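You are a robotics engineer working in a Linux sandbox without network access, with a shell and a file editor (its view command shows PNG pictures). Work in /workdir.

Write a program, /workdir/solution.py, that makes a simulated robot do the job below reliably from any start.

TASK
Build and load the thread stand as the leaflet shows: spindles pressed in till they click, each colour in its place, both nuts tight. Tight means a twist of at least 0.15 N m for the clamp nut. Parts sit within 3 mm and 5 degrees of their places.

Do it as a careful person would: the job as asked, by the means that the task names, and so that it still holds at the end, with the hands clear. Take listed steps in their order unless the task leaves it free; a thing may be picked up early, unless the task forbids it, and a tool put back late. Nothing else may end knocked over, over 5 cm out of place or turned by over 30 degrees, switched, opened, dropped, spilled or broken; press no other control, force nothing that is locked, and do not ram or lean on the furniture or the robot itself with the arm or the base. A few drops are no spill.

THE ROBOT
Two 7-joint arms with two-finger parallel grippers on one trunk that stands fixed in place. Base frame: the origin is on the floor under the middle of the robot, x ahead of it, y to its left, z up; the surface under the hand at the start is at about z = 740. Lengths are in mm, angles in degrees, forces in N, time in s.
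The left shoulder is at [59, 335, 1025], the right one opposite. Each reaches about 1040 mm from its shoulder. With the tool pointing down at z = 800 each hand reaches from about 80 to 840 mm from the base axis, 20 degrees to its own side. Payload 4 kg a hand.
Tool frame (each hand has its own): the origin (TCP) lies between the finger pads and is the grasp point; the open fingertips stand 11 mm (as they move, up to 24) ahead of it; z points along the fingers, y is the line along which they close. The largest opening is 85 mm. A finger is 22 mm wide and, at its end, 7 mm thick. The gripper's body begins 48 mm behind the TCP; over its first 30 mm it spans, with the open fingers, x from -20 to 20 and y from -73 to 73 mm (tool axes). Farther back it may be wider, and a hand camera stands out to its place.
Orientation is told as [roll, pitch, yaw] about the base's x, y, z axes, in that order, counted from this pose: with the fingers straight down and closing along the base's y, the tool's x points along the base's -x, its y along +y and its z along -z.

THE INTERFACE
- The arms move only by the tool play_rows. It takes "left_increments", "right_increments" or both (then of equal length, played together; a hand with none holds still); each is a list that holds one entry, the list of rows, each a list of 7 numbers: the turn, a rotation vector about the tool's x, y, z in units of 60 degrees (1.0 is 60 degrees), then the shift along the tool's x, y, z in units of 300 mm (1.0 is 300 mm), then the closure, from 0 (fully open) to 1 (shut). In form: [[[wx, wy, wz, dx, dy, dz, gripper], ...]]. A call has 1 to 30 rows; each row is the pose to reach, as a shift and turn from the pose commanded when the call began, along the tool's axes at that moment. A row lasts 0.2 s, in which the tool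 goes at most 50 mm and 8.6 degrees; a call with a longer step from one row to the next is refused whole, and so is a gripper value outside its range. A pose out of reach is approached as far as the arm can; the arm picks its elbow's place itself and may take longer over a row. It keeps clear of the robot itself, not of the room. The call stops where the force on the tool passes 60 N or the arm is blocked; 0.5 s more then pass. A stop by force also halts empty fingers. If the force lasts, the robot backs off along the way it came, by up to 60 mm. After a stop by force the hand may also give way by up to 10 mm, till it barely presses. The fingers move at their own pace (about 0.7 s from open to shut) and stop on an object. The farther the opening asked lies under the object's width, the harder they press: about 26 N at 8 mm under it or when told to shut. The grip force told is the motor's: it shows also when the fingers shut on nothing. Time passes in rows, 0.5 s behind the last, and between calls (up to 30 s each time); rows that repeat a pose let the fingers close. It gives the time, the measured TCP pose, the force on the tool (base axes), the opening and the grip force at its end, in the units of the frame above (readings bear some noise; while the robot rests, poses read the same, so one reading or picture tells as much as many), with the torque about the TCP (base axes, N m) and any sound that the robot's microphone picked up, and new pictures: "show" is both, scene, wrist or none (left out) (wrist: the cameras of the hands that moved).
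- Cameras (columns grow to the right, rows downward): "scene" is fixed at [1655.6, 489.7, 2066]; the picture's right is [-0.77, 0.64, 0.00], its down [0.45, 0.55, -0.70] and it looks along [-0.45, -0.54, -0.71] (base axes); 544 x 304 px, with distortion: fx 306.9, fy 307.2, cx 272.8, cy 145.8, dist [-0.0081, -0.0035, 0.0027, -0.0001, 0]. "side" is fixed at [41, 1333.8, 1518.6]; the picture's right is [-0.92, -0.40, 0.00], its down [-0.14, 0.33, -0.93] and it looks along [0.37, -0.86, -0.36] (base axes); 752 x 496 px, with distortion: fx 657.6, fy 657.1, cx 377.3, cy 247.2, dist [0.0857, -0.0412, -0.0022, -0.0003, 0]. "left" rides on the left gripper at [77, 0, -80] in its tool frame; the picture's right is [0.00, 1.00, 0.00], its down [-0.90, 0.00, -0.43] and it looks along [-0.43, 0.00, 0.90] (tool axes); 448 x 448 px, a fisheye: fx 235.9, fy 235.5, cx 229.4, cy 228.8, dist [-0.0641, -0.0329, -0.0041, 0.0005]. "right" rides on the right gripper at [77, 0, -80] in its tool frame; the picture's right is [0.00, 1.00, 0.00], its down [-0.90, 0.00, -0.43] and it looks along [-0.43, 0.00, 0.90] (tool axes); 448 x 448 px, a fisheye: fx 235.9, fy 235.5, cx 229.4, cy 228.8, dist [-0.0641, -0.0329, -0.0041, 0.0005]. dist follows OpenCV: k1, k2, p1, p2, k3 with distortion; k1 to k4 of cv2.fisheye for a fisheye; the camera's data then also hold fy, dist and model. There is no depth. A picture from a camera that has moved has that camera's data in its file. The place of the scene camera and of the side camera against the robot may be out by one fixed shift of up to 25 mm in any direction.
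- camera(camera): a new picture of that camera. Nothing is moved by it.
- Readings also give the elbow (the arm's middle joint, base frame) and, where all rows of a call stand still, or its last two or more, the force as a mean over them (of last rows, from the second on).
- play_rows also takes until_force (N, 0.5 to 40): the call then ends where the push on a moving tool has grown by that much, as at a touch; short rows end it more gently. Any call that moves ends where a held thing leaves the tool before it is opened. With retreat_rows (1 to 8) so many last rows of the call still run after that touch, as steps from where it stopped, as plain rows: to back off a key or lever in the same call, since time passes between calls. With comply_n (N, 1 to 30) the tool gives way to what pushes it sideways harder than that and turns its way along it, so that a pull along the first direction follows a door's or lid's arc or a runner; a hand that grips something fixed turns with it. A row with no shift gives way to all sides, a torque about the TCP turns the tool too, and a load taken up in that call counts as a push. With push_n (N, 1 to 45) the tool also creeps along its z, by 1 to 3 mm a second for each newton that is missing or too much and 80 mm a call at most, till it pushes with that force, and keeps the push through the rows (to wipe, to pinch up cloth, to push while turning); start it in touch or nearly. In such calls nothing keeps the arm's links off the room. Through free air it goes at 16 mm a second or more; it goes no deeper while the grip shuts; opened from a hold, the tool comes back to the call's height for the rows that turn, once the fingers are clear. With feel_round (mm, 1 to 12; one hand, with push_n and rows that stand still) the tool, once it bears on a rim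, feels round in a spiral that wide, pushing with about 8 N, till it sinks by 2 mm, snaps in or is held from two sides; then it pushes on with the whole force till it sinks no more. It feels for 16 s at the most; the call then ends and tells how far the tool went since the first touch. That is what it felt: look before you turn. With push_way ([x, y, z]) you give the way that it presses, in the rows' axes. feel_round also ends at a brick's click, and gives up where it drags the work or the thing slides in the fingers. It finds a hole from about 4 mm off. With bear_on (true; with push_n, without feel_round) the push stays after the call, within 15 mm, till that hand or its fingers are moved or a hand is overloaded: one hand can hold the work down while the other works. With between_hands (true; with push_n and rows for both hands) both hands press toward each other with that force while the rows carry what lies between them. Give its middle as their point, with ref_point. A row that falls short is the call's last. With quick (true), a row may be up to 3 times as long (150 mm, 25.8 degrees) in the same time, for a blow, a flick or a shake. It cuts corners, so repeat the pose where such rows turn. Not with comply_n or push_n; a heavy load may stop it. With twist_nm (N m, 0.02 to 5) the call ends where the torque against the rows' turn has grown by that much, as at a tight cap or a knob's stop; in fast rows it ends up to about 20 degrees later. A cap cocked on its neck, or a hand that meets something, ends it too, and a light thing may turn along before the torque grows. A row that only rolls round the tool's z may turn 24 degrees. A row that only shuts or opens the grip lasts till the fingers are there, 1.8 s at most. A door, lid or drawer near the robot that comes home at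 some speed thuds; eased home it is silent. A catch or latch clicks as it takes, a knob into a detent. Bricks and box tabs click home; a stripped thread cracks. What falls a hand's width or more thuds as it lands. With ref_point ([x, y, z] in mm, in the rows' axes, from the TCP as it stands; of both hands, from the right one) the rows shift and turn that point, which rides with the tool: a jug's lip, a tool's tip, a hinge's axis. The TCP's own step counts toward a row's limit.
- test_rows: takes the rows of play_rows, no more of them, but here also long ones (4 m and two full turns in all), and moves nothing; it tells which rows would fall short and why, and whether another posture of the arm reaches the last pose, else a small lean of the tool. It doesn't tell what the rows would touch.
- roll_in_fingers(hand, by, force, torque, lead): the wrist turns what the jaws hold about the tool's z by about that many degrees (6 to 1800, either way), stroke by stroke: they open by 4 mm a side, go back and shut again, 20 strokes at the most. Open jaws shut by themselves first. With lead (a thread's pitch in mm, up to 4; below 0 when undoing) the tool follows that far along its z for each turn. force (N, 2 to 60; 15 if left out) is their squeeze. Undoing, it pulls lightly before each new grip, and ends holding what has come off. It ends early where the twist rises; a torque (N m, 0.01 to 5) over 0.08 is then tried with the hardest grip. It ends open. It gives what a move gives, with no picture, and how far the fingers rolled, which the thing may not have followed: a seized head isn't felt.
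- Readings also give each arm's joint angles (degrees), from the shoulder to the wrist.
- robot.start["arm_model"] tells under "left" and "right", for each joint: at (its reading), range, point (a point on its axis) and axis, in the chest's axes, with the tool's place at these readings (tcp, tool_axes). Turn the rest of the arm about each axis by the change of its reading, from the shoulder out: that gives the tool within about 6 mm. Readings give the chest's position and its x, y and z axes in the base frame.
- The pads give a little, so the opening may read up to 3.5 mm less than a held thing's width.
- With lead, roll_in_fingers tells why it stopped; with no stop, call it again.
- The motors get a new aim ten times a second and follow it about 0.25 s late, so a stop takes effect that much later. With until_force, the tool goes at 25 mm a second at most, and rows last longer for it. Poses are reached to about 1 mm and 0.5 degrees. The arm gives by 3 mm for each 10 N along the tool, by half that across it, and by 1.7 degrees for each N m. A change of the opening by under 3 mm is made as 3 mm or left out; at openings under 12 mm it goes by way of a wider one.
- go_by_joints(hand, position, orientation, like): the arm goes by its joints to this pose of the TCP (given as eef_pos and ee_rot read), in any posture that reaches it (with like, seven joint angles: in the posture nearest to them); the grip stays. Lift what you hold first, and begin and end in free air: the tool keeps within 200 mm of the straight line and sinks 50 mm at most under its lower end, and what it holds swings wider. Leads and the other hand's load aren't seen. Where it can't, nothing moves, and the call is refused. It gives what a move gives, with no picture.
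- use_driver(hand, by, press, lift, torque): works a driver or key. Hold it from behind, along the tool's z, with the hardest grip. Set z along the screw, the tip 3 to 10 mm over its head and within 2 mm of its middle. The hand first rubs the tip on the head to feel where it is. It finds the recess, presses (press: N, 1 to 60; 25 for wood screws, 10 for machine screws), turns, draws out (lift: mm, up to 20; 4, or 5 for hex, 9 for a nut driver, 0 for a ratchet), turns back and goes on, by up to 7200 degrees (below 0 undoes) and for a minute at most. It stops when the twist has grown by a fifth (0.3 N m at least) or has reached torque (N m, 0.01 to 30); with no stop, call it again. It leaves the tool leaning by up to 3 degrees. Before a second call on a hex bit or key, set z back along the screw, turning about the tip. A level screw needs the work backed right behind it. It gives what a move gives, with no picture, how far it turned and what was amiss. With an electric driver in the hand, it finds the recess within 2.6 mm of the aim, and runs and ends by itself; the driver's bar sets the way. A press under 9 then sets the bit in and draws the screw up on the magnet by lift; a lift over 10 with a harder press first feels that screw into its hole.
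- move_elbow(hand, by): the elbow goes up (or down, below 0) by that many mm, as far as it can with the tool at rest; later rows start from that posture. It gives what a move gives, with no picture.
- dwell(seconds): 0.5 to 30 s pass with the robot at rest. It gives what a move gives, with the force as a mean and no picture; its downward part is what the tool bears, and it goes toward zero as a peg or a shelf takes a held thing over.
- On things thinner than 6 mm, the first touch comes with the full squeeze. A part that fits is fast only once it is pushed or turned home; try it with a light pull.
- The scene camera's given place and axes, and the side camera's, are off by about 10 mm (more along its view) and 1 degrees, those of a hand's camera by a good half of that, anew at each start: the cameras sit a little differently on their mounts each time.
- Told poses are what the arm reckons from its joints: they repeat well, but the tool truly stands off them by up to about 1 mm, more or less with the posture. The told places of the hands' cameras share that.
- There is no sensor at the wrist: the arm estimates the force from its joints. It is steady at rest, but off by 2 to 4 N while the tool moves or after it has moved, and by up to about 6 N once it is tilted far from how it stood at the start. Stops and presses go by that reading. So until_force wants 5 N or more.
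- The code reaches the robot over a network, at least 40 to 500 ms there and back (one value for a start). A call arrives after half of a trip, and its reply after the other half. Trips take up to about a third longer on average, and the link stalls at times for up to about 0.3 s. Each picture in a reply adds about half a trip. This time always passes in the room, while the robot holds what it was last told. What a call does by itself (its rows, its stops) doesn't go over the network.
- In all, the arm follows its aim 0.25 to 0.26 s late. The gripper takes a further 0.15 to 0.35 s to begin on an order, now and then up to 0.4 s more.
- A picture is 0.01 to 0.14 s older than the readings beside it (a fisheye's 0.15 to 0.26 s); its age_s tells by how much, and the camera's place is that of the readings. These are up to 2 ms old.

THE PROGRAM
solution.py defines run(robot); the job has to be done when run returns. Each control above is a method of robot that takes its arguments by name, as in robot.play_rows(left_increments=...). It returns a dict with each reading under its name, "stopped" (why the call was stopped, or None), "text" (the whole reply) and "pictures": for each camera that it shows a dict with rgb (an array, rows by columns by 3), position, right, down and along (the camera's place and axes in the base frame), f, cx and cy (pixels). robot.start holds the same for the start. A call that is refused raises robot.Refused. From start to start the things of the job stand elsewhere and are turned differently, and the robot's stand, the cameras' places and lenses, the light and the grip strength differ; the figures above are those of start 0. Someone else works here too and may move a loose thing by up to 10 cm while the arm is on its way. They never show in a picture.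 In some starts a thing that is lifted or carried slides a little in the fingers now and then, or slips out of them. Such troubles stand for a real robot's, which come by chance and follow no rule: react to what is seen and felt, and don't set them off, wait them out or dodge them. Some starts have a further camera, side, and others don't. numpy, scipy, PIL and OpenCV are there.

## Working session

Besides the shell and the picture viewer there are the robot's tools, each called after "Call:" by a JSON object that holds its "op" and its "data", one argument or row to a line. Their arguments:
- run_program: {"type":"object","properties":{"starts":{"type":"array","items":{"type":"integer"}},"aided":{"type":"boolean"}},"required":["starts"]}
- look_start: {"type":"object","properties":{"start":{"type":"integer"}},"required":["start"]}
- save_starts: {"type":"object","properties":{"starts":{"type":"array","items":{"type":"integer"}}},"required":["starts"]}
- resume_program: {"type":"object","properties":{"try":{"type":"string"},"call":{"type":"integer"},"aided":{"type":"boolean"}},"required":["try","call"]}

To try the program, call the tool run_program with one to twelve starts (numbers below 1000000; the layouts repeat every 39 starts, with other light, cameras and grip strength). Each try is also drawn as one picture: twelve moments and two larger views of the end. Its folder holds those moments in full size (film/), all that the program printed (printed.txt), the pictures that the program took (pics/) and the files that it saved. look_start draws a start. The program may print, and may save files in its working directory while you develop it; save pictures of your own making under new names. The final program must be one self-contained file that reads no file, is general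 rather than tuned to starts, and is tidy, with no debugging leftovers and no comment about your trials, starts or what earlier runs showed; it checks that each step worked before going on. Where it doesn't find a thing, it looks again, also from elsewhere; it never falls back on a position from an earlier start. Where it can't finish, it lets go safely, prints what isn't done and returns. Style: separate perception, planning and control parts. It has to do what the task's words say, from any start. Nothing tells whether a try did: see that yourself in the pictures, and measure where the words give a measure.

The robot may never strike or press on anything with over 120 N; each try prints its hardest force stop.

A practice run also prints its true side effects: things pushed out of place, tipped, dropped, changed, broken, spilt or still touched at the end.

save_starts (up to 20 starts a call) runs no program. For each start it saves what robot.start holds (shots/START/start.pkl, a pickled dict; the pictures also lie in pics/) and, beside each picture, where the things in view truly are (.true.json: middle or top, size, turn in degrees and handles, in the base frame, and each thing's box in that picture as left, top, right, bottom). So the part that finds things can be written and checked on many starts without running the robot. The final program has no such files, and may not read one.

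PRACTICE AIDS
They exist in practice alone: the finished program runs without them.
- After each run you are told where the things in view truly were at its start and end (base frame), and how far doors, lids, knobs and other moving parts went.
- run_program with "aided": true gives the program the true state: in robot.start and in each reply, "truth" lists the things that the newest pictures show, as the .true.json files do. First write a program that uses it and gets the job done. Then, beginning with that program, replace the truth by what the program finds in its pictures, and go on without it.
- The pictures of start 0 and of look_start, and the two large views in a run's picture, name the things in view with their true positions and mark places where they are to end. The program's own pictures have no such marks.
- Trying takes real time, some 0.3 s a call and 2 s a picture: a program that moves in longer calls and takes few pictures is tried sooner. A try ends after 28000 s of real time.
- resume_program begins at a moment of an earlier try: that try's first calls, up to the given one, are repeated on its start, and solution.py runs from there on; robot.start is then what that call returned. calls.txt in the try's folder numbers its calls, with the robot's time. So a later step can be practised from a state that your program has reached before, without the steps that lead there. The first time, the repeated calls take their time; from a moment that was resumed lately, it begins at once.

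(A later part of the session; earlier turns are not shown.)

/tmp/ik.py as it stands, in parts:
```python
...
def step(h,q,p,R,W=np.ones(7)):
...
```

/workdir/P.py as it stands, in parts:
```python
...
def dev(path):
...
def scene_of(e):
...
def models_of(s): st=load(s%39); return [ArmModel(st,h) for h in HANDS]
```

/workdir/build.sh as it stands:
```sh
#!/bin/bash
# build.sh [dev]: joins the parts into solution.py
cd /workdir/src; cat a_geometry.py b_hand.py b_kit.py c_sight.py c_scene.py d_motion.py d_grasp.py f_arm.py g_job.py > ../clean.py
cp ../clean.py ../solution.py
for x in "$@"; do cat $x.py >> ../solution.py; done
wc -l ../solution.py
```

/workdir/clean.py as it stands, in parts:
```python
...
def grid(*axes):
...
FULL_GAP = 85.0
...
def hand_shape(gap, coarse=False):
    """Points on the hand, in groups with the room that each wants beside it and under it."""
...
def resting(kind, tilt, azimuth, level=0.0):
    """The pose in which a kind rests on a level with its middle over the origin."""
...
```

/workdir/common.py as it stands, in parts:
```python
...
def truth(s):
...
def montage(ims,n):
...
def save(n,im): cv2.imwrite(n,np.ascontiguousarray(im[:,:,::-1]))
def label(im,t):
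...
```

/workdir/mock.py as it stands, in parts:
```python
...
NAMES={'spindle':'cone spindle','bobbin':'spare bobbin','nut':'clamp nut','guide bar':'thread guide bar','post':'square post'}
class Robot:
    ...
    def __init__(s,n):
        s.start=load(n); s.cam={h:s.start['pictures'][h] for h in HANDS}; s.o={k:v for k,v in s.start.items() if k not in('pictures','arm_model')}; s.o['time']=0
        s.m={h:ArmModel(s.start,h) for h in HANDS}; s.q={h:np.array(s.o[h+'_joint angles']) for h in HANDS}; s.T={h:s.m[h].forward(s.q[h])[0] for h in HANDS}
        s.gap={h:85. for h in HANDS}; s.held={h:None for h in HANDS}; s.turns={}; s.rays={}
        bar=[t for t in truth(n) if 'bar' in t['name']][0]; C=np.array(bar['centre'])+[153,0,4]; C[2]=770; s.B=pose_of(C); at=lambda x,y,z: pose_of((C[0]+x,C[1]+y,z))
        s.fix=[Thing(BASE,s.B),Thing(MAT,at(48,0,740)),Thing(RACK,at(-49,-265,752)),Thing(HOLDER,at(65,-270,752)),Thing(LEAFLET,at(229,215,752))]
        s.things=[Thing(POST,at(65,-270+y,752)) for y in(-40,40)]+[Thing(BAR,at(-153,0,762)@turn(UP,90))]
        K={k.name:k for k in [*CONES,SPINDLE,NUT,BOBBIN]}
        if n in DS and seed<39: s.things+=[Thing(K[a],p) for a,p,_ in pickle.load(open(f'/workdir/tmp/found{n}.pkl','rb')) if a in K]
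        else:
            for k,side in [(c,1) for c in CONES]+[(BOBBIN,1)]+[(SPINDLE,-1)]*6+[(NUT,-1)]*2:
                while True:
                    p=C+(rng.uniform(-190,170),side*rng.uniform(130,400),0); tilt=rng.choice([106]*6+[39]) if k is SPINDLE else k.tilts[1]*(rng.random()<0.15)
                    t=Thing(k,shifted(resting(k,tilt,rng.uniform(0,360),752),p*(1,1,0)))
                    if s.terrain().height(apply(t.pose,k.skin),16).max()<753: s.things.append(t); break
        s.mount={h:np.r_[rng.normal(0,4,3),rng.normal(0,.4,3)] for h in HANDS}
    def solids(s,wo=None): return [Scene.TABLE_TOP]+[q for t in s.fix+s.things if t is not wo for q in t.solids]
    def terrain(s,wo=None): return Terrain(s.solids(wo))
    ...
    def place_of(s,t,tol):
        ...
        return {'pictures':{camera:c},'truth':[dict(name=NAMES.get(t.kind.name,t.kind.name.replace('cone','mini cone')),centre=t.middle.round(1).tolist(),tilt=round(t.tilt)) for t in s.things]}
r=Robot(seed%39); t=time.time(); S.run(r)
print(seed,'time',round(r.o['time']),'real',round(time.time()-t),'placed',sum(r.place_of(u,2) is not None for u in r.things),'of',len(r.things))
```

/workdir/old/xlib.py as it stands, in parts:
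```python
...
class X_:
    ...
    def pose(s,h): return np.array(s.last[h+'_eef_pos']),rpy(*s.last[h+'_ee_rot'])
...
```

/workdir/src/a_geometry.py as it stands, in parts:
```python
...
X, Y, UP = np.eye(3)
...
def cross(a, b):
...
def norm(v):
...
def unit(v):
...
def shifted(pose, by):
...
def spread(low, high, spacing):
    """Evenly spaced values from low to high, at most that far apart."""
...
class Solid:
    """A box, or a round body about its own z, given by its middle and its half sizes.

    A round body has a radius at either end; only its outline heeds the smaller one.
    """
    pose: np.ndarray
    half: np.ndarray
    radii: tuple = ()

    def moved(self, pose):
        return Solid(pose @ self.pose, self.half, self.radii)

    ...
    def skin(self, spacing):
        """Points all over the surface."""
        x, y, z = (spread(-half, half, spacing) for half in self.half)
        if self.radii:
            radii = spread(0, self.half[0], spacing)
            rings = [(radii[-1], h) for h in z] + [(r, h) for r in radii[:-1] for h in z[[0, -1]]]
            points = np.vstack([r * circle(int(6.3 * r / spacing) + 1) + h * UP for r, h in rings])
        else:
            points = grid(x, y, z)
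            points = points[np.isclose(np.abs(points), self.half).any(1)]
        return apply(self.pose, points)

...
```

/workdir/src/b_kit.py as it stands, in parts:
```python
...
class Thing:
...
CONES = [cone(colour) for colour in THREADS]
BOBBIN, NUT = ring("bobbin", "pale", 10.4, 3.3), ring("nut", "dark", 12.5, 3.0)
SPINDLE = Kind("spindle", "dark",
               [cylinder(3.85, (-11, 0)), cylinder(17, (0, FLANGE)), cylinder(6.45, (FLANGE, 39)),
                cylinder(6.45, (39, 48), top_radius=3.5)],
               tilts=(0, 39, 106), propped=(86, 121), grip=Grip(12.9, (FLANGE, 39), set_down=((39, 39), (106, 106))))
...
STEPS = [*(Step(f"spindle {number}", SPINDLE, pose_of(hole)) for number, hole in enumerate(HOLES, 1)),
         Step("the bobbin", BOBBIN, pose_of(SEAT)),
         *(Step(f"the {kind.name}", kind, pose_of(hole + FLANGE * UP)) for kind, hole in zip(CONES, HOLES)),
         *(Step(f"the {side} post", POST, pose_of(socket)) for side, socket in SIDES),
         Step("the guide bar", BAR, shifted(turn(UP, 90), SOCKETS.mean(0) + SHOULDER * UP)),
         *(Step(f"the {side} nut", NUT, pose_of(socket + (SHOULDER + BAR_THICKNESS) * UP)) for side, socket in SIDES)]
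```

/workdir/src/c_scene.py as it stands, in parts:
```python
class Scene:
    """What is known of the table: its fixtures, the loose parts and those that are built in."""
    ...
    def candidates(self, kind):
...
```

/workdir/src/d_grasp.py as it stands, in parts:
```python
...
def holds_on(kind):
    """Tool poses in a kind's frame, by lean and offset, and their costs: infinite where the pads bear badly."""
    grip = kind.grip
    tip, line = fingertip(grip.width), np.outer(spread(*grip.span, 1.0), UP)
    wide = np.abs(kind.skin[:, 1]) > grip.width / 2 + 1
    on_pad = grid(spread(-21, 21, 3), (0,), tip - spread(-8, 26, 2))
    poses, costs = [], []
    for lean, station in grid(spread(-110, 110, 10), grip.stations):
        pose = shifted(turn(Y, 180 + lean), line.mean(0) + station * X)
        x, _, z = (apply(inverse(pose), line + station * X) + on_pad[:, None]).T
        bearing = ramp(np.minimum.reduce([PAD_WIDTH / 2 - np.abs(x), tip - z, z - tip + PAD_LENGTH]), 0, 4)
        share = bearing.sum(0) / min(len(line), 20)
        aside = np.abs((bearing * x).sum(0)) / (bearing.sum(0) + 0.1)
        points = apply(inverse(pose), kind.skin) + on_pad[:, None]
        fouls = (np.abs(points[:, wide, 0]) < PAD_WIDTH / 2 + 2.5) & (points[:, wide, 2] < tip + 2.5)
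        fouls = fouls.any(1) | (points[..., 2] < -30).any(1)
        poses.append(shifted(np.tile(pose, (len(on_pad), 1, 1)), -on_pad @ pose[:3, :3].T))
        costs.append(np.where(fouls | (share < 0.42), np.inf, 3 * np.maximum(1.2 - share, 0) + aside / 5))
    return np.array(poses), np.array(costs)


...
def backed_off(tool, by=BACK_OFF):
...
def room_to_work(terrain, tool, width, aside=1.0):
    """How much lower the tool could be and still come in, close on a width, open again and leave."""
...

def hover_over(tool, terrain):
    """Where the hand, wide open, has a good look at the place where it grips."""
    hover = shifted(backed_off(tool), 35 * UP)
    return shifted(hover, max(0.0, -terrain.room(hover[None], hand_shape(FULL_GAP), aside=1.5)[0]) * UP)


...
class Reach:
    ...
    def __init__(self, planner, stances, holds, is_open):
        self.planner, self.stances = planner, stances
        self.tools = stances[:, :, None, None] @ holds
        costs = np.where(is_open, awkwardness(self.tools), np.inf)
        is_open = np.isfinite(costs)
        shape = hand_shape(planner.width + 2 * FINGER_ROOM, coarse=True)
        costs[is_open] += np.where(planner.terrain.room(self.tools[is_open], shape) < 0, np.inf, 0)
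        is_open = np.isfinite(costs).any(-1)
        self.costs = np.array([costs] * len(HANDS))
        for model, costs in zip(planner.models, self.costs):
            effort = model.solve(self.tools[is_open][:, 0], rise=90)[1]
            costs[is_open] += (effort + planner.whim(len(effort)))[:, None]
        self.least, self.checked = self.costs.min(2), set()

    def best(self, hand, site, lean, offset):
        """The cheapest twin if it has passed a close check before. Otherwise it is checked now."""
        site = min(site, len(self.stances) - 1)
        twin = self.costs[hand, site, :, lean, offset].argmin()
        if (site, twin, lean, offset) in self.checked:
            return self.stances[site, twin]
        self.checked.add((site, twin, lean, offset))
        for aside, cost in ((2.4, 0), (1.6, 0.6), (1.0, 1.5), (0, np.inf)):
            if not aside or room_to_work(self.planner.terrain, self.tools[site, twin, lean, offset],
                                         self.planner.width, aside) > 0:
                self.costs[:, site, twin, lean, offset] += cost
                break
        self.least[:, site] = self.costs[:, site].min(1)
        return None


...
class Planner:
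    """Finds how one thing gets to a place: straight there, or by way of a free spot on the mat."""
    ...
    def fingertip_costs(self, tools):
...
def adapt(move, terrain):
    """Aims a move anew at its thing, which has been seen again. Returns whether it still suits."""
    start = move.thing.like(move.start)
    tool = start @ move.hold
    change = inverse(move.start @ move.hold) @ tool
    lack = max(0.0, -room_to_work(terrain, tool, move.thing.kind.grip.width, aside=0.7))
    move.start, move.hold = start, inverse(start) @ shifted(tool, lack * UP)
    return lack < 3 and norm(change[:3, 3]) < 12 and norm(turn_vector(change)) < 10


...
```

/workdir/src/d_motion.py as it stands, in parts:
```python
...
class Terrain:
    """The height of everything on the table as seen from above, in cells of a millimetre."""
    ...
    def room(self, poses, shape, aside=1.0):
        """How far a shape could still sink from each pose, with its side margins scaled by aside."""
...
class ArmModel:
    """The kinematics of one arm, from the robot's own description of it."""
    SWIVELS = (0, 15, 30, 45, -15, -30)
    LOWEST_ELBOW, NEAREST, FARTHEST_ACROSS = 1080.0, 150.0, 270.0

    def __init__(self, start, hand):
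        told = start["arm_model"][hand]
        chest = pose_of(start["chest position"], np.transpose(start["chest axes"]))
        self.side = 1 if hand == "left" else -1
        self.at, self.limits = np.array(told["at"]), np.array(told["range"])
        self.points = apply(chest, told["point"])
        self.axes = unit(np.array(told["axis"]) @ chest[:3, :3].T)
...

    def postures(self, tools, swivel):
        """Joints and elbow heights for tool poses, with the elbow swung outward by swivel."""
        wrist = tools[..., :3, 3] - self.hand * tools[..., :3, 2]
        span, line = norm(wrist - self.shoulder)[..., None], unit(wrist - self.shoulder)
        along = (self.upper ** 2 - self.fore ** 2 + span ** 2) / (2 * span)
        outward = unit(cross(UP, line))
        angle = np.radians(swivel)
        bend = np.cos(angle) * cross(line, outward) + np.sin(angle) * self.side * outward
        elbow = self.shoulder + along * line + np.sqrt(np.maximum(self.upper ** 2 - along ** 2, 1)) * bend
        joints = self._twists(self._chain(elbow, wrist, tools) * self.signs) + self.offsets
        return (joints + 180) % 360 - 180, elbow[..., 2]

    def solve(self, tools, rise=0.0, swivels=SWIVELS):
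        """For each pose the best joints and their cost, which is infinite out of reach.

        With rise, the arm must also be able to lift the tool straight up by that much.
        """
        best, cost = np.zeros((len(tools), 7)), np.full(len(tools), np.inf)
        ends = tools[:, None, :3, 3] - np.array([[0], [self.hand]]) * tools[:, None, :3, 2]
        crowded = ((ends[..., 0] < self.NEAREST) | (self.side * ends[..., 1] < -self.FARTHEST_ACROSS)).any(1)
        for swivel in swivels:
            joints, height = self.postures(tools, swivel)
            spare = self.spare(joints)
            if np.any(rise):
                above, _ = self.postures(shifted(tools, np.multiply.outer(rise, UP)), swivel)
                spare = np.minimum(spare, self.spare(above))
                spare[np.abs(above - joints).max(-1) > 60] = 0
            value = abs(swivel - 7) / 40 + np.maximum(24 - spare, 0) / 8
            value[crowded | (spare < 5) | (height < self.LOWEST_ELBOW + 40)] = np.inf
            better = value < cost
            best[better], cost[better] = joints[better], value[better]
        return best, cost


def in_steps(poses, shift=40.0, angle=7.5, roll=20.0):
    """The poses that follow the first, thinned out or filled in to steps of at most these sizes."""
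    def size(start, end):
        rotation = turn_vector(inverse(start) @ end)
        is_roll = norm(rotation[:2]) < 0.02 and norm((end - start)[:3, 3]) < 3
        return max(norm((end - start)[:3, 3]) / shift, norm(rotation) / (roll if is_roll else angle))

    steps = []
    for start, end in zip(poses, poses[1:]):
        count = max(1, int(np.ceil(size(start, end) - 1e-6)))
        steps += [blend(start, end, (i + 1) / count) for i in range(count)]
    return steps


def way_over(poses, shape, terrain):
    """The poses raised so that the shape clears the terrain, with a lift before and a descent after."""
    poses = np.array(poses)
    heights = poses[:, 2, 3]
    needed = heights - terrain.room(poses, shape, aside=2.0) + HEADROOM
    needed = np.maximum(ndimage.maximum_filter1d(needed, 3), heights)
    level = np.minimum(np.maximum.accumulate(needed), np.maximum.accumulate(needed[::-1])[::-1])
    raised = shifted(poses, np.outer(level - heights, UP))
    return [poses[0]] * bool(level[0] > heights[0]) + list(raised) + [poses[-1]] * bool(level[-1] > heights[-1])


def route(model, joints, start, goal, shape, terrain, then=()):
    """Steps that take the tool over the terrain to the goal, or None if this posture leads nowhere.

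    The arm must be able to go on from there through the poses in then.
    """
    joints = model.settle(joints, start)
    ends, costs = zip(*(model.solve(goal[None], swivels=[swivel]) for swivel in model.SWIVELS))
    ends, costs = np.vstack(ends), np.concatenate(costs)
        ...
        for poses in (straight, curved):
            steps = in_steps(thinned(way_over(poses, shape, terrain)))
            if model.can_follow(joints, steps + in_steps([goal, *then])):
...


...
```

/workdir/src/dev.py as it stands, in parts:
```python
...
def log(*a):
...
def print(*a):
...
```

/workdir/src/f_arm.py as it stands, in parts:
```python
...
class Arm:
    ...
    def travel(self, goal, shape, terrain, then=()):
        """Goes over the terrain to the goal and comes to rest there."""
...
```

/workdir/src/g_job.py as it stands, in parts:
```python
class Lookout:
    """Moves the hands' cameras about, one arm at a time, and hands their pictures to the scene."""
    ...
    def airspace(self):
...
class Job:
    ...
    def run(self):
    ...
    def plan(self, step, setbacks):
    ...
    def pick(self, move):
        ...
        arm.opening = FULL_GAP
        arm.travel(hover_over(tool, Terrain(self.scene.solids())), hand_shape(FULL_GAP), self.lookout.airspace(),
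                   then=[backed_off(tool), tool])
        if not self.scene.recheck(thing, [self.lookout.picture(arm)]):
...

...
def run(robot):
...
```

```bash
cd /workdir && python3 - <<'E'
p='/workdir/src/a_geometry.py'; s=open(p).read()
s=s.replace('''            radii = spread(0, self.half[0], spacing)
            rings = [(radii[-1], h) for h in z] + [(r, h) for r in radii[:-1] for h in z[[0, -1]]]
''','''            rings = list(zip(np.linspace(*self.radii, len(z)), z))
            rings += [(r, h) for rim, h in (rings[0], rings[-1]) for r in spread(0, rim, spacing)[:-1]]
''').replace("A round body has a radius at either end; only its outline heeds the smaller one.","A round body has a radius at either end; rays meet it as if both were the greater one.")
open(p,'w').write(s)
p='/workdir/src/d_motion.py'; s=open(p).read()
s=s.replace("LOWEST_ELBOW, NEAREST, FARTHEST_ACROSS = 1080.0, 150.0, 270.0","LOWEST_ELBOW, NEAREST, FARTHEST_ACROSS = 1020.0, 150.0, 270.0")
s=s.replace('''    def postures(self, tools, swivel):''','''    def within_reach(self, tools):
        """The poses, each leaned about its TCP by as much as it takes to keep the elbow bent."""
        tools = np.array(tools)
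        for _ in range(3):
            wrist = tools[:, :3, 3] - self.hand * tools[:, :3, 2] - self.shoulder
            excess = np.maximum(norm(wrist) - 0.98 * (self.upper + self.fore), 0)
            lean = unit(cross(tools[:, :3, 2], wrist)) * (excess / self.hand)[:, None]
            tools[:, :3, :3] = Rotation.from_rotvec(lean).as_matrix() @ tools[:, :3, :3]
        return tools

    def postures(self, tools, swivel):''')
a=s.index("    def solve(self"); b=s.index("def in_steps")
s=s[:a]+'''    def solve(self, tools, rise=0.0, swivels=SWIVELS):
        """For each pose the best joints and their cost, which is infinite out of reach.

        With rise, the arm must also be able to lift the tool straight up by that much.
        """
        best, cost = np.zeros((len(tools), 7)), np.full(len(tools), np.inf)
        ends = tools[:, None, :3, 3] - np.array([[0], [self.hand]]) * tools[:, None, :3, 2]
        crowded = ((ends[..., 0] < self.NEAREST) | (self.side * ends[..., 1] < -self.FARTHEST_ACROSS)).any(1)
        for swivel in swivels:
            joints, height = self.postures(tools, swivel)
            spare = self.spare(joints)
            if rise:
                above, _ = self.postures(shifted(tools, rise * UP), swivel)
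                spare = np.minimum(spare, self.spare(above))
                spare[np.abs(above - joints).max(-1) > 60] = 0
            value = abs(swivel - 7) / 40 + np.maximum(24 - spare, 0) / 8 + np.maximum(1140 - height, 0) / 60
            value[crowded | (spare < 5) | (height < self.LOWEST_ELBOW + 40)] = np.inf
            better = value < cost
            best[better], cost[better] = joints[better], value[better]
        return best, cost


'''+s[b:]
s=s.replace('''def way_over(poses, shape, terrain):''','''def way_over(model, poses, shape, terrain):''')
s=s.replace('''    raised = shifted(poses, np.outer(level - heights, UP))
    return [poses[0]] * bool(level[0] > heights[0]) + list(raised) + [poses[-1]] * bool(level[-1] > heights[-1])
''','''    lift, descent = (shifted(np.tile(poses[end], (4, 1, 1)), np.outer(np.arange(4) / 4 * (level - heights)[end], UP))
                     for end in (0, -1))
    way = model.within_reach([*lift[1:], *shifted(poses, np.outer(level - heights, UP)), *descent[:0:-1]])
    return [poses[0], *way, poses[-1]]
''').replace("way_over(poses, shape, terrain)))","way_over(model, poses, shape, terrain)))")
open(p,'w').write(s)
p='/workdir/src/d_grasp.py'; s=open(p).read()
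s=s.replace("grip.width / 2 + 1\n","grip.width / 2 + 1.2\n").replace("spread(-110, 110, 10)","spread(-130, 130, 10)")
s=s.replace("planner.terrain.room(self.tools[is_open], shape) < 0","planner.terrain.room(self.tools[is_open], shape, 0.4) < 0")
s=s.replace("(1.0, 1.5), (0, np.inf))","(1.0, 1.5), (0.4, 6), (0, np.inf))").replace("rise=90)[1]","rise=65)[1]")
s=s.replace('''def hover_over(tool, terrain):''','''def hover_over(model, tool, terrain):''').replace('''    return shifted(hover, max(0.0, -terrain.room(hover[None], hand_shape(FULL_GAP), aside=1.5)[0]) * UP)
''','''    lack = max(0.0, -terrain.room(hover[None], hand_shape(FULL_GAP), aside=1.5)[0])
    return model.within_reach([shifted(hover, lack * UP)])[0]
''').replace("aside=0.7))","aside=0.4))")
open(p,'w').write(s)
p='/workdir/src/g_job.py'; s=open(p).read()
s=s.replace('''        arm.travel(hover_over(tool, Terrain(self.scene.solids())), hand_shape(FULL_GAP), self.lookout.airspace(),
                   then=[backed_off(tool), tool])''','''        hover = hover_over(arm.model, tool, Terrain(self.scene.solids()))
        arm.travel(hover, hand_shape(FULL_GAP), self.lookout.airspace(), then=[backed_off(tool), tool])''')
s=s.replace("hover_over(tool, Terrain","hover_over(arm.model, tool, Terrain")
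open(p,'w').write(s)

p='/workdir/mock.py'; s=open(p).read()
s=s.replace('''        else:
            for k,side in [(c,1) for c in CONES]+[(BOBBIN,1)]+[(SPINDLE,-1)]*6+[(NUT,-1)]*2:
''','''        else:
            for t in truth(n) if seed<39 else []:
                k=K.get({v:a for a,v in NAMES.items()}.get(t['name'],t['name'].replace('mini ','')))
                if k:
                    u=Thing(k,resting(k,t['tilt'],t['yaw']-90 if k is SPINDLE else 90)); u.pose=shifted(u.pose,t['centre']-u.middle); s.things.append(u)
            for k,side in [(c,1) for c in CONES]+[(BOBBIN,1)]+[(SPINDLE,-1)]*6+[(NUT,-1)]*2:
                if sum(t.kind is k for t in s.things)>=sum(q.kind is k for q in STEPS): continue
''')
s=s.replace("r=Robot(seed%39); t=time.time(); S.run(r)",'''r=Robot(seed%39); t=time.time()
if os.environ.get('ORACLE'):
    class V: n=0
    def pic(self,arm): v=V(); v.tool=arm.measured; v.hand=arm.hand; return v
    def fb(self,v): self.base=r.B; return True
    def cal(self,h,v): self.bases[h]=r.B; return True
    def ff(self,v): self.fixtures={t.kind:t for t in r.fix}
    def fp(self,v,kinds,c,h):
        for t in r.things:
            if t.kind in kinds and r.place_of(t,2) is None and all(norm(u.middle-t.middle)>8 for u in self.loose): self.loose.append(Thing(t.kind,t.pose.copy(),1))
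    def rc(self,th,v):
        t=min(r.things,key=lambda u:norm(u.middle-th.middle)); ok=norm(t.middle-th.middle)<8
        if ok: th.pose=t.pose.copy()
        return ok
    Lookout.picture=pic; Scene.find_base=fb; Scene.calibrate=cal; Scene.find_fixtures=ff; Scene.find_parts=fp; Scene.recheck=rc; Scene.shows_in_place=lambda *a:True; Scene.hold_in=lambda s,v,k,h,*a:h; S._print=lambda *a:None
S.run(r)''')
open(p,'w').write(s)
E
cat > mk.sh <<'E'
#!/bin/bash
# mk.sh seeds... : runs the mock on two processors and sums up
cd /workdir; export OMP_NUM_THREADS=1
echo "$@" | tr ' ' '\n' | xargs -P2 -I{} sh -c 'timeout 900 python3 mock.py {} ${TROUBLE:-0} | tail -1 | tr "\n" " "; echo detours $(grep -c detour tmp/m{}/log.txt); grep -E "!!|MOCK|Error" tmp/m{}/log.txt | cut -c8-90 | sed "s/Setback with//; s/hits.*/hits/" | uniq -c | head -${N:-6}'
E
chmod +x mk.sh; ./build.sh dev; ORACLE=1 ./mk.sh 23 6 3 5 9 12 13 19
```

```text
1884 ../solution.py
23 time 393 real 63 placed 5 of 18 detours 4
      1 MOCK go_by_joints
     10 !!  spindle 6: there is no way to grip it as it was seen
      1 !! Stopped: spindle 6 could not be fitted. Not done: spindle 6, the bobbin, the red
6 time 1090 real 85 placed 18 of 18 detours 4
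3 time 468 real 69 placed 5 of 18 detours 4
      2 !!  spindle 6: there is no way to grip it as it was seen
      1 MOCK go_by_joints
      8 !!  spindle 6: there is no way to grip it as it was seen
      1 !! Stopped: spindle 6 could not be fitted. Not done: spindle 6, the bobbin, the red
5 time 333 real 60 placed 4 of 18 detours 1
      1 !!  spindle 5: there is no way to grip it as it was seen
      1 MOCK go_by_joints
      2 !!  spindle 5: there is no way to grip it as it was seen
      1 MOCK go_by_joints
      2 !!  spindle 5: there is no way to grip it as it was seen
      2 MOCK go_by_joints
12 time 476 real 73 placed 5 of 18 detours 5
      3 !!  spindle 6: there is no way to grip it as it was seen
      1 MOCK go_by_joints
      1 !!  spindle 6: there is no way to grip it as it was seen
      1 MOCK go_by_joints
      4 !!  spindle 6: there is no way to grip it as it was seen
      1 MOCK go_by_joints
9 time 1063 real 95 placed 18 of 18 detours 6
13 time 434 real 62 placed 6 of 18 detours 3
      3 MOCK go_by_joints
     10 !!  the bobbin: there is no way to grip it as it was seen
      1 !! Stopped: the bobbin could not be fitted. Not done: the bobbin, the red cone, the
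19 time 1060 real 86 placed 18 of 18 detours 6
```

```bash
cd /workdir && export OMP_NUM_THREADS=1; cat > t14.py <<'E'
from P import *
ims=[]
for s in map(int,sys.argv[1:]):
    D=dev(f'tmp/m{s}'); e=[e for e in D['events'] if e['name']=='plan'][-1]; sc=scene_of(e); step=[q for q in STEPS if q.name==e['step']][0]; kind=step.kind
    for th in sc.candidates(kind):
        print(s,th.middle,th.middle-sc.base[:3,3],th.pose[:3,2],round(th.tilt)); pl=Planner(th,Terrain(sc.solids(th)),models_of(s),'right',0)
        H,c=holds_on(kind); f=lambda a:''.join('%4d'%x for x in a); print('valid ',f(np.isfinite(c).sum(1)))
        T=pl.starts[0][:,None,None]@H; ok=np.isfinite(pl.fingertip_costs(T))&np.isfinite(c); print('tips  ',f(ok.sum((0,2))))
        ok[ok]=pl.terrain.room(T[ok],hand_shape(pl.width+14,coarse=True),0.4)>0; print('coarse',f(ok.sum((0,2))))
        for m in pl.models:
            o=ok.copy(); o[o]=np.isfinite(m.solve(T[o],rise=65)[1])
            if not o.any(): continue
            print('ik    ',f(o.sum((0,2))))
            idx=np.argwhere(o)[::max(1,o.sum()//300)]; print(' fine ',f(np.bincount([i[1] for i in idx if room_to_work(pl.terrain,T[tuple(i)],pl.width,0.4)>0],minlength=len(H))))
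        h=Terrain(sc.solids()).height(th.middle+grid(np.arange(100,-100,-.5),np.arange(100,-100,-.5),(0,))).reshape(400,400)
        ims.append(label(cv2.applyColorMap(np.clip((h-738)*4.5,0,255).astype(np.uint8),cv2.COLORMAP_TURBO)[:,:,::-1],s))
save('v/plan.png',montage(ims,3))
E
timeout 500 python3 t14.py 23 3 5 12 13
```

```text
23 [ 773.9  -350.69  763.09] [ 118.9  -235.69   -6.91] [ 0.89 -0.38 -0.25] 105
valid    16  40  65  82 101  93  90  73  68  65  57  63  63  71  63  64  59  65  70  73  90  93 101  82  65  40  16
tips      0   3  14  22  16   4   2   1   0   1   0   0   0   0   0   0   0   1   0   1   2   4  16  22  14   3   0
coarse    0   0   9   3   6   0   2   1   0   1   0   0   0   0   0   0   0   0   0   1   2   4  16  19   0   0   0
ik        0   0   7   0   0   0   0   0   0   0   0   0   0   0   0   0   0   0   0   0   0   0   0   0   0   0   0
 fine     0   0   0   0   0   0   0   0   0   0   0   0   0   0   0   0   0   0   0   0   0   0   0   0   0   0   0
3 [ 286.7  -387.58  759.17] [-218.3  -322.58  -10.83] [-0.48  0.71 -0.51] 121
valid    16  40  65  82 101  93  90  73  68  65  57  63  63  71  63  64  59  65  70  73  90  93 101  82  65  40  16
tips      0   2   7   5   7   0   0   0   0   0   0   0   0   0   0   0   0   0   0   0   0   0   7   5   7   2   0
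coarse    0   2   7   5   7   0   0   0   0   0   0   0   0   0   0   0   0   0   0   0   0   0   7   5   7   2   0
5 [ 611.72 -390.8   763.76] [ 106.72 -275.8    -6.24] [-0.38 -0.89 -0.26] 105
valid    16  40  65  82 101  93  90  73  68  65  57  63  63  71  63  64  59  65  70  73  90  93 101  82  65  40  16
tips      0   0   0   0   0   0   0   0   0   0   0   0   0   0   0   0   0   0   0   0   0   0   0   0   0   0   0
coarse    0   0   0   0   0   0   0   0   0   0   0   0   0   0   0   0   0   0   0   0   0   0   0   0   0   0   0
5 [ 280.71 -307.87  756.78] [-224.29 -192.87  -13.22] [-0.83  0.13 -0.54] 123
valid    16  40  65  82 101  93  90  73  68  65  57  63  63  71  63  64  59  65  70  73  90  93 101  82  65  40  16
tips      4  23  15  13  33  16   9   7   0   0   0   0   0   0   0   0   0   0   0   7   9  16  33  13  15  23   4
coarse    4  23  15  13  33  16   9   7   0   0   0   0   0   0   0   0   0   0   0   0   0  16  33  13  15  23   4
12 [ 277.76 -273.33  758.32] [-227.24 -258.33  -11.68] [-0.56 -0.66 -0.51] 120
valid    16  40  65  82 101  93  90  73  68  65  57  63  63  71  63  64  59  65  70  73  90  93 101  82  65  40  16
tips      2   4  10  24  40  20  10   7   2   0   0   0   0   0   0   0   0   0   2   7  10  20  40  24  10   4   2
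coarse    1   4  10  23  34  17   9   7   0   0   0   0   0   0   0   0   0   0   0   0   1  17  34  23  10   4   1
13 [510.83 525.54 750.8 ] [-44.17 440.54 -19.2 ] [0.5  0.23 0.83] 34
valid    88  88  88  88  87  88  88  88  88  87  87  88  87  87  87  88  87  87  88  88  88  88  87  88  88  88  88
tips      0   0   0   0   0   0   0   0   0   0   0   0   0   0   0   0   0   0   0   0   0   0   0   0   0   0   0
coarse    0   0   0   0   0   0   0   0   0   0   0   0   0   0   0   0   0   0   0   0   0   0   0   0   0   0   0
```

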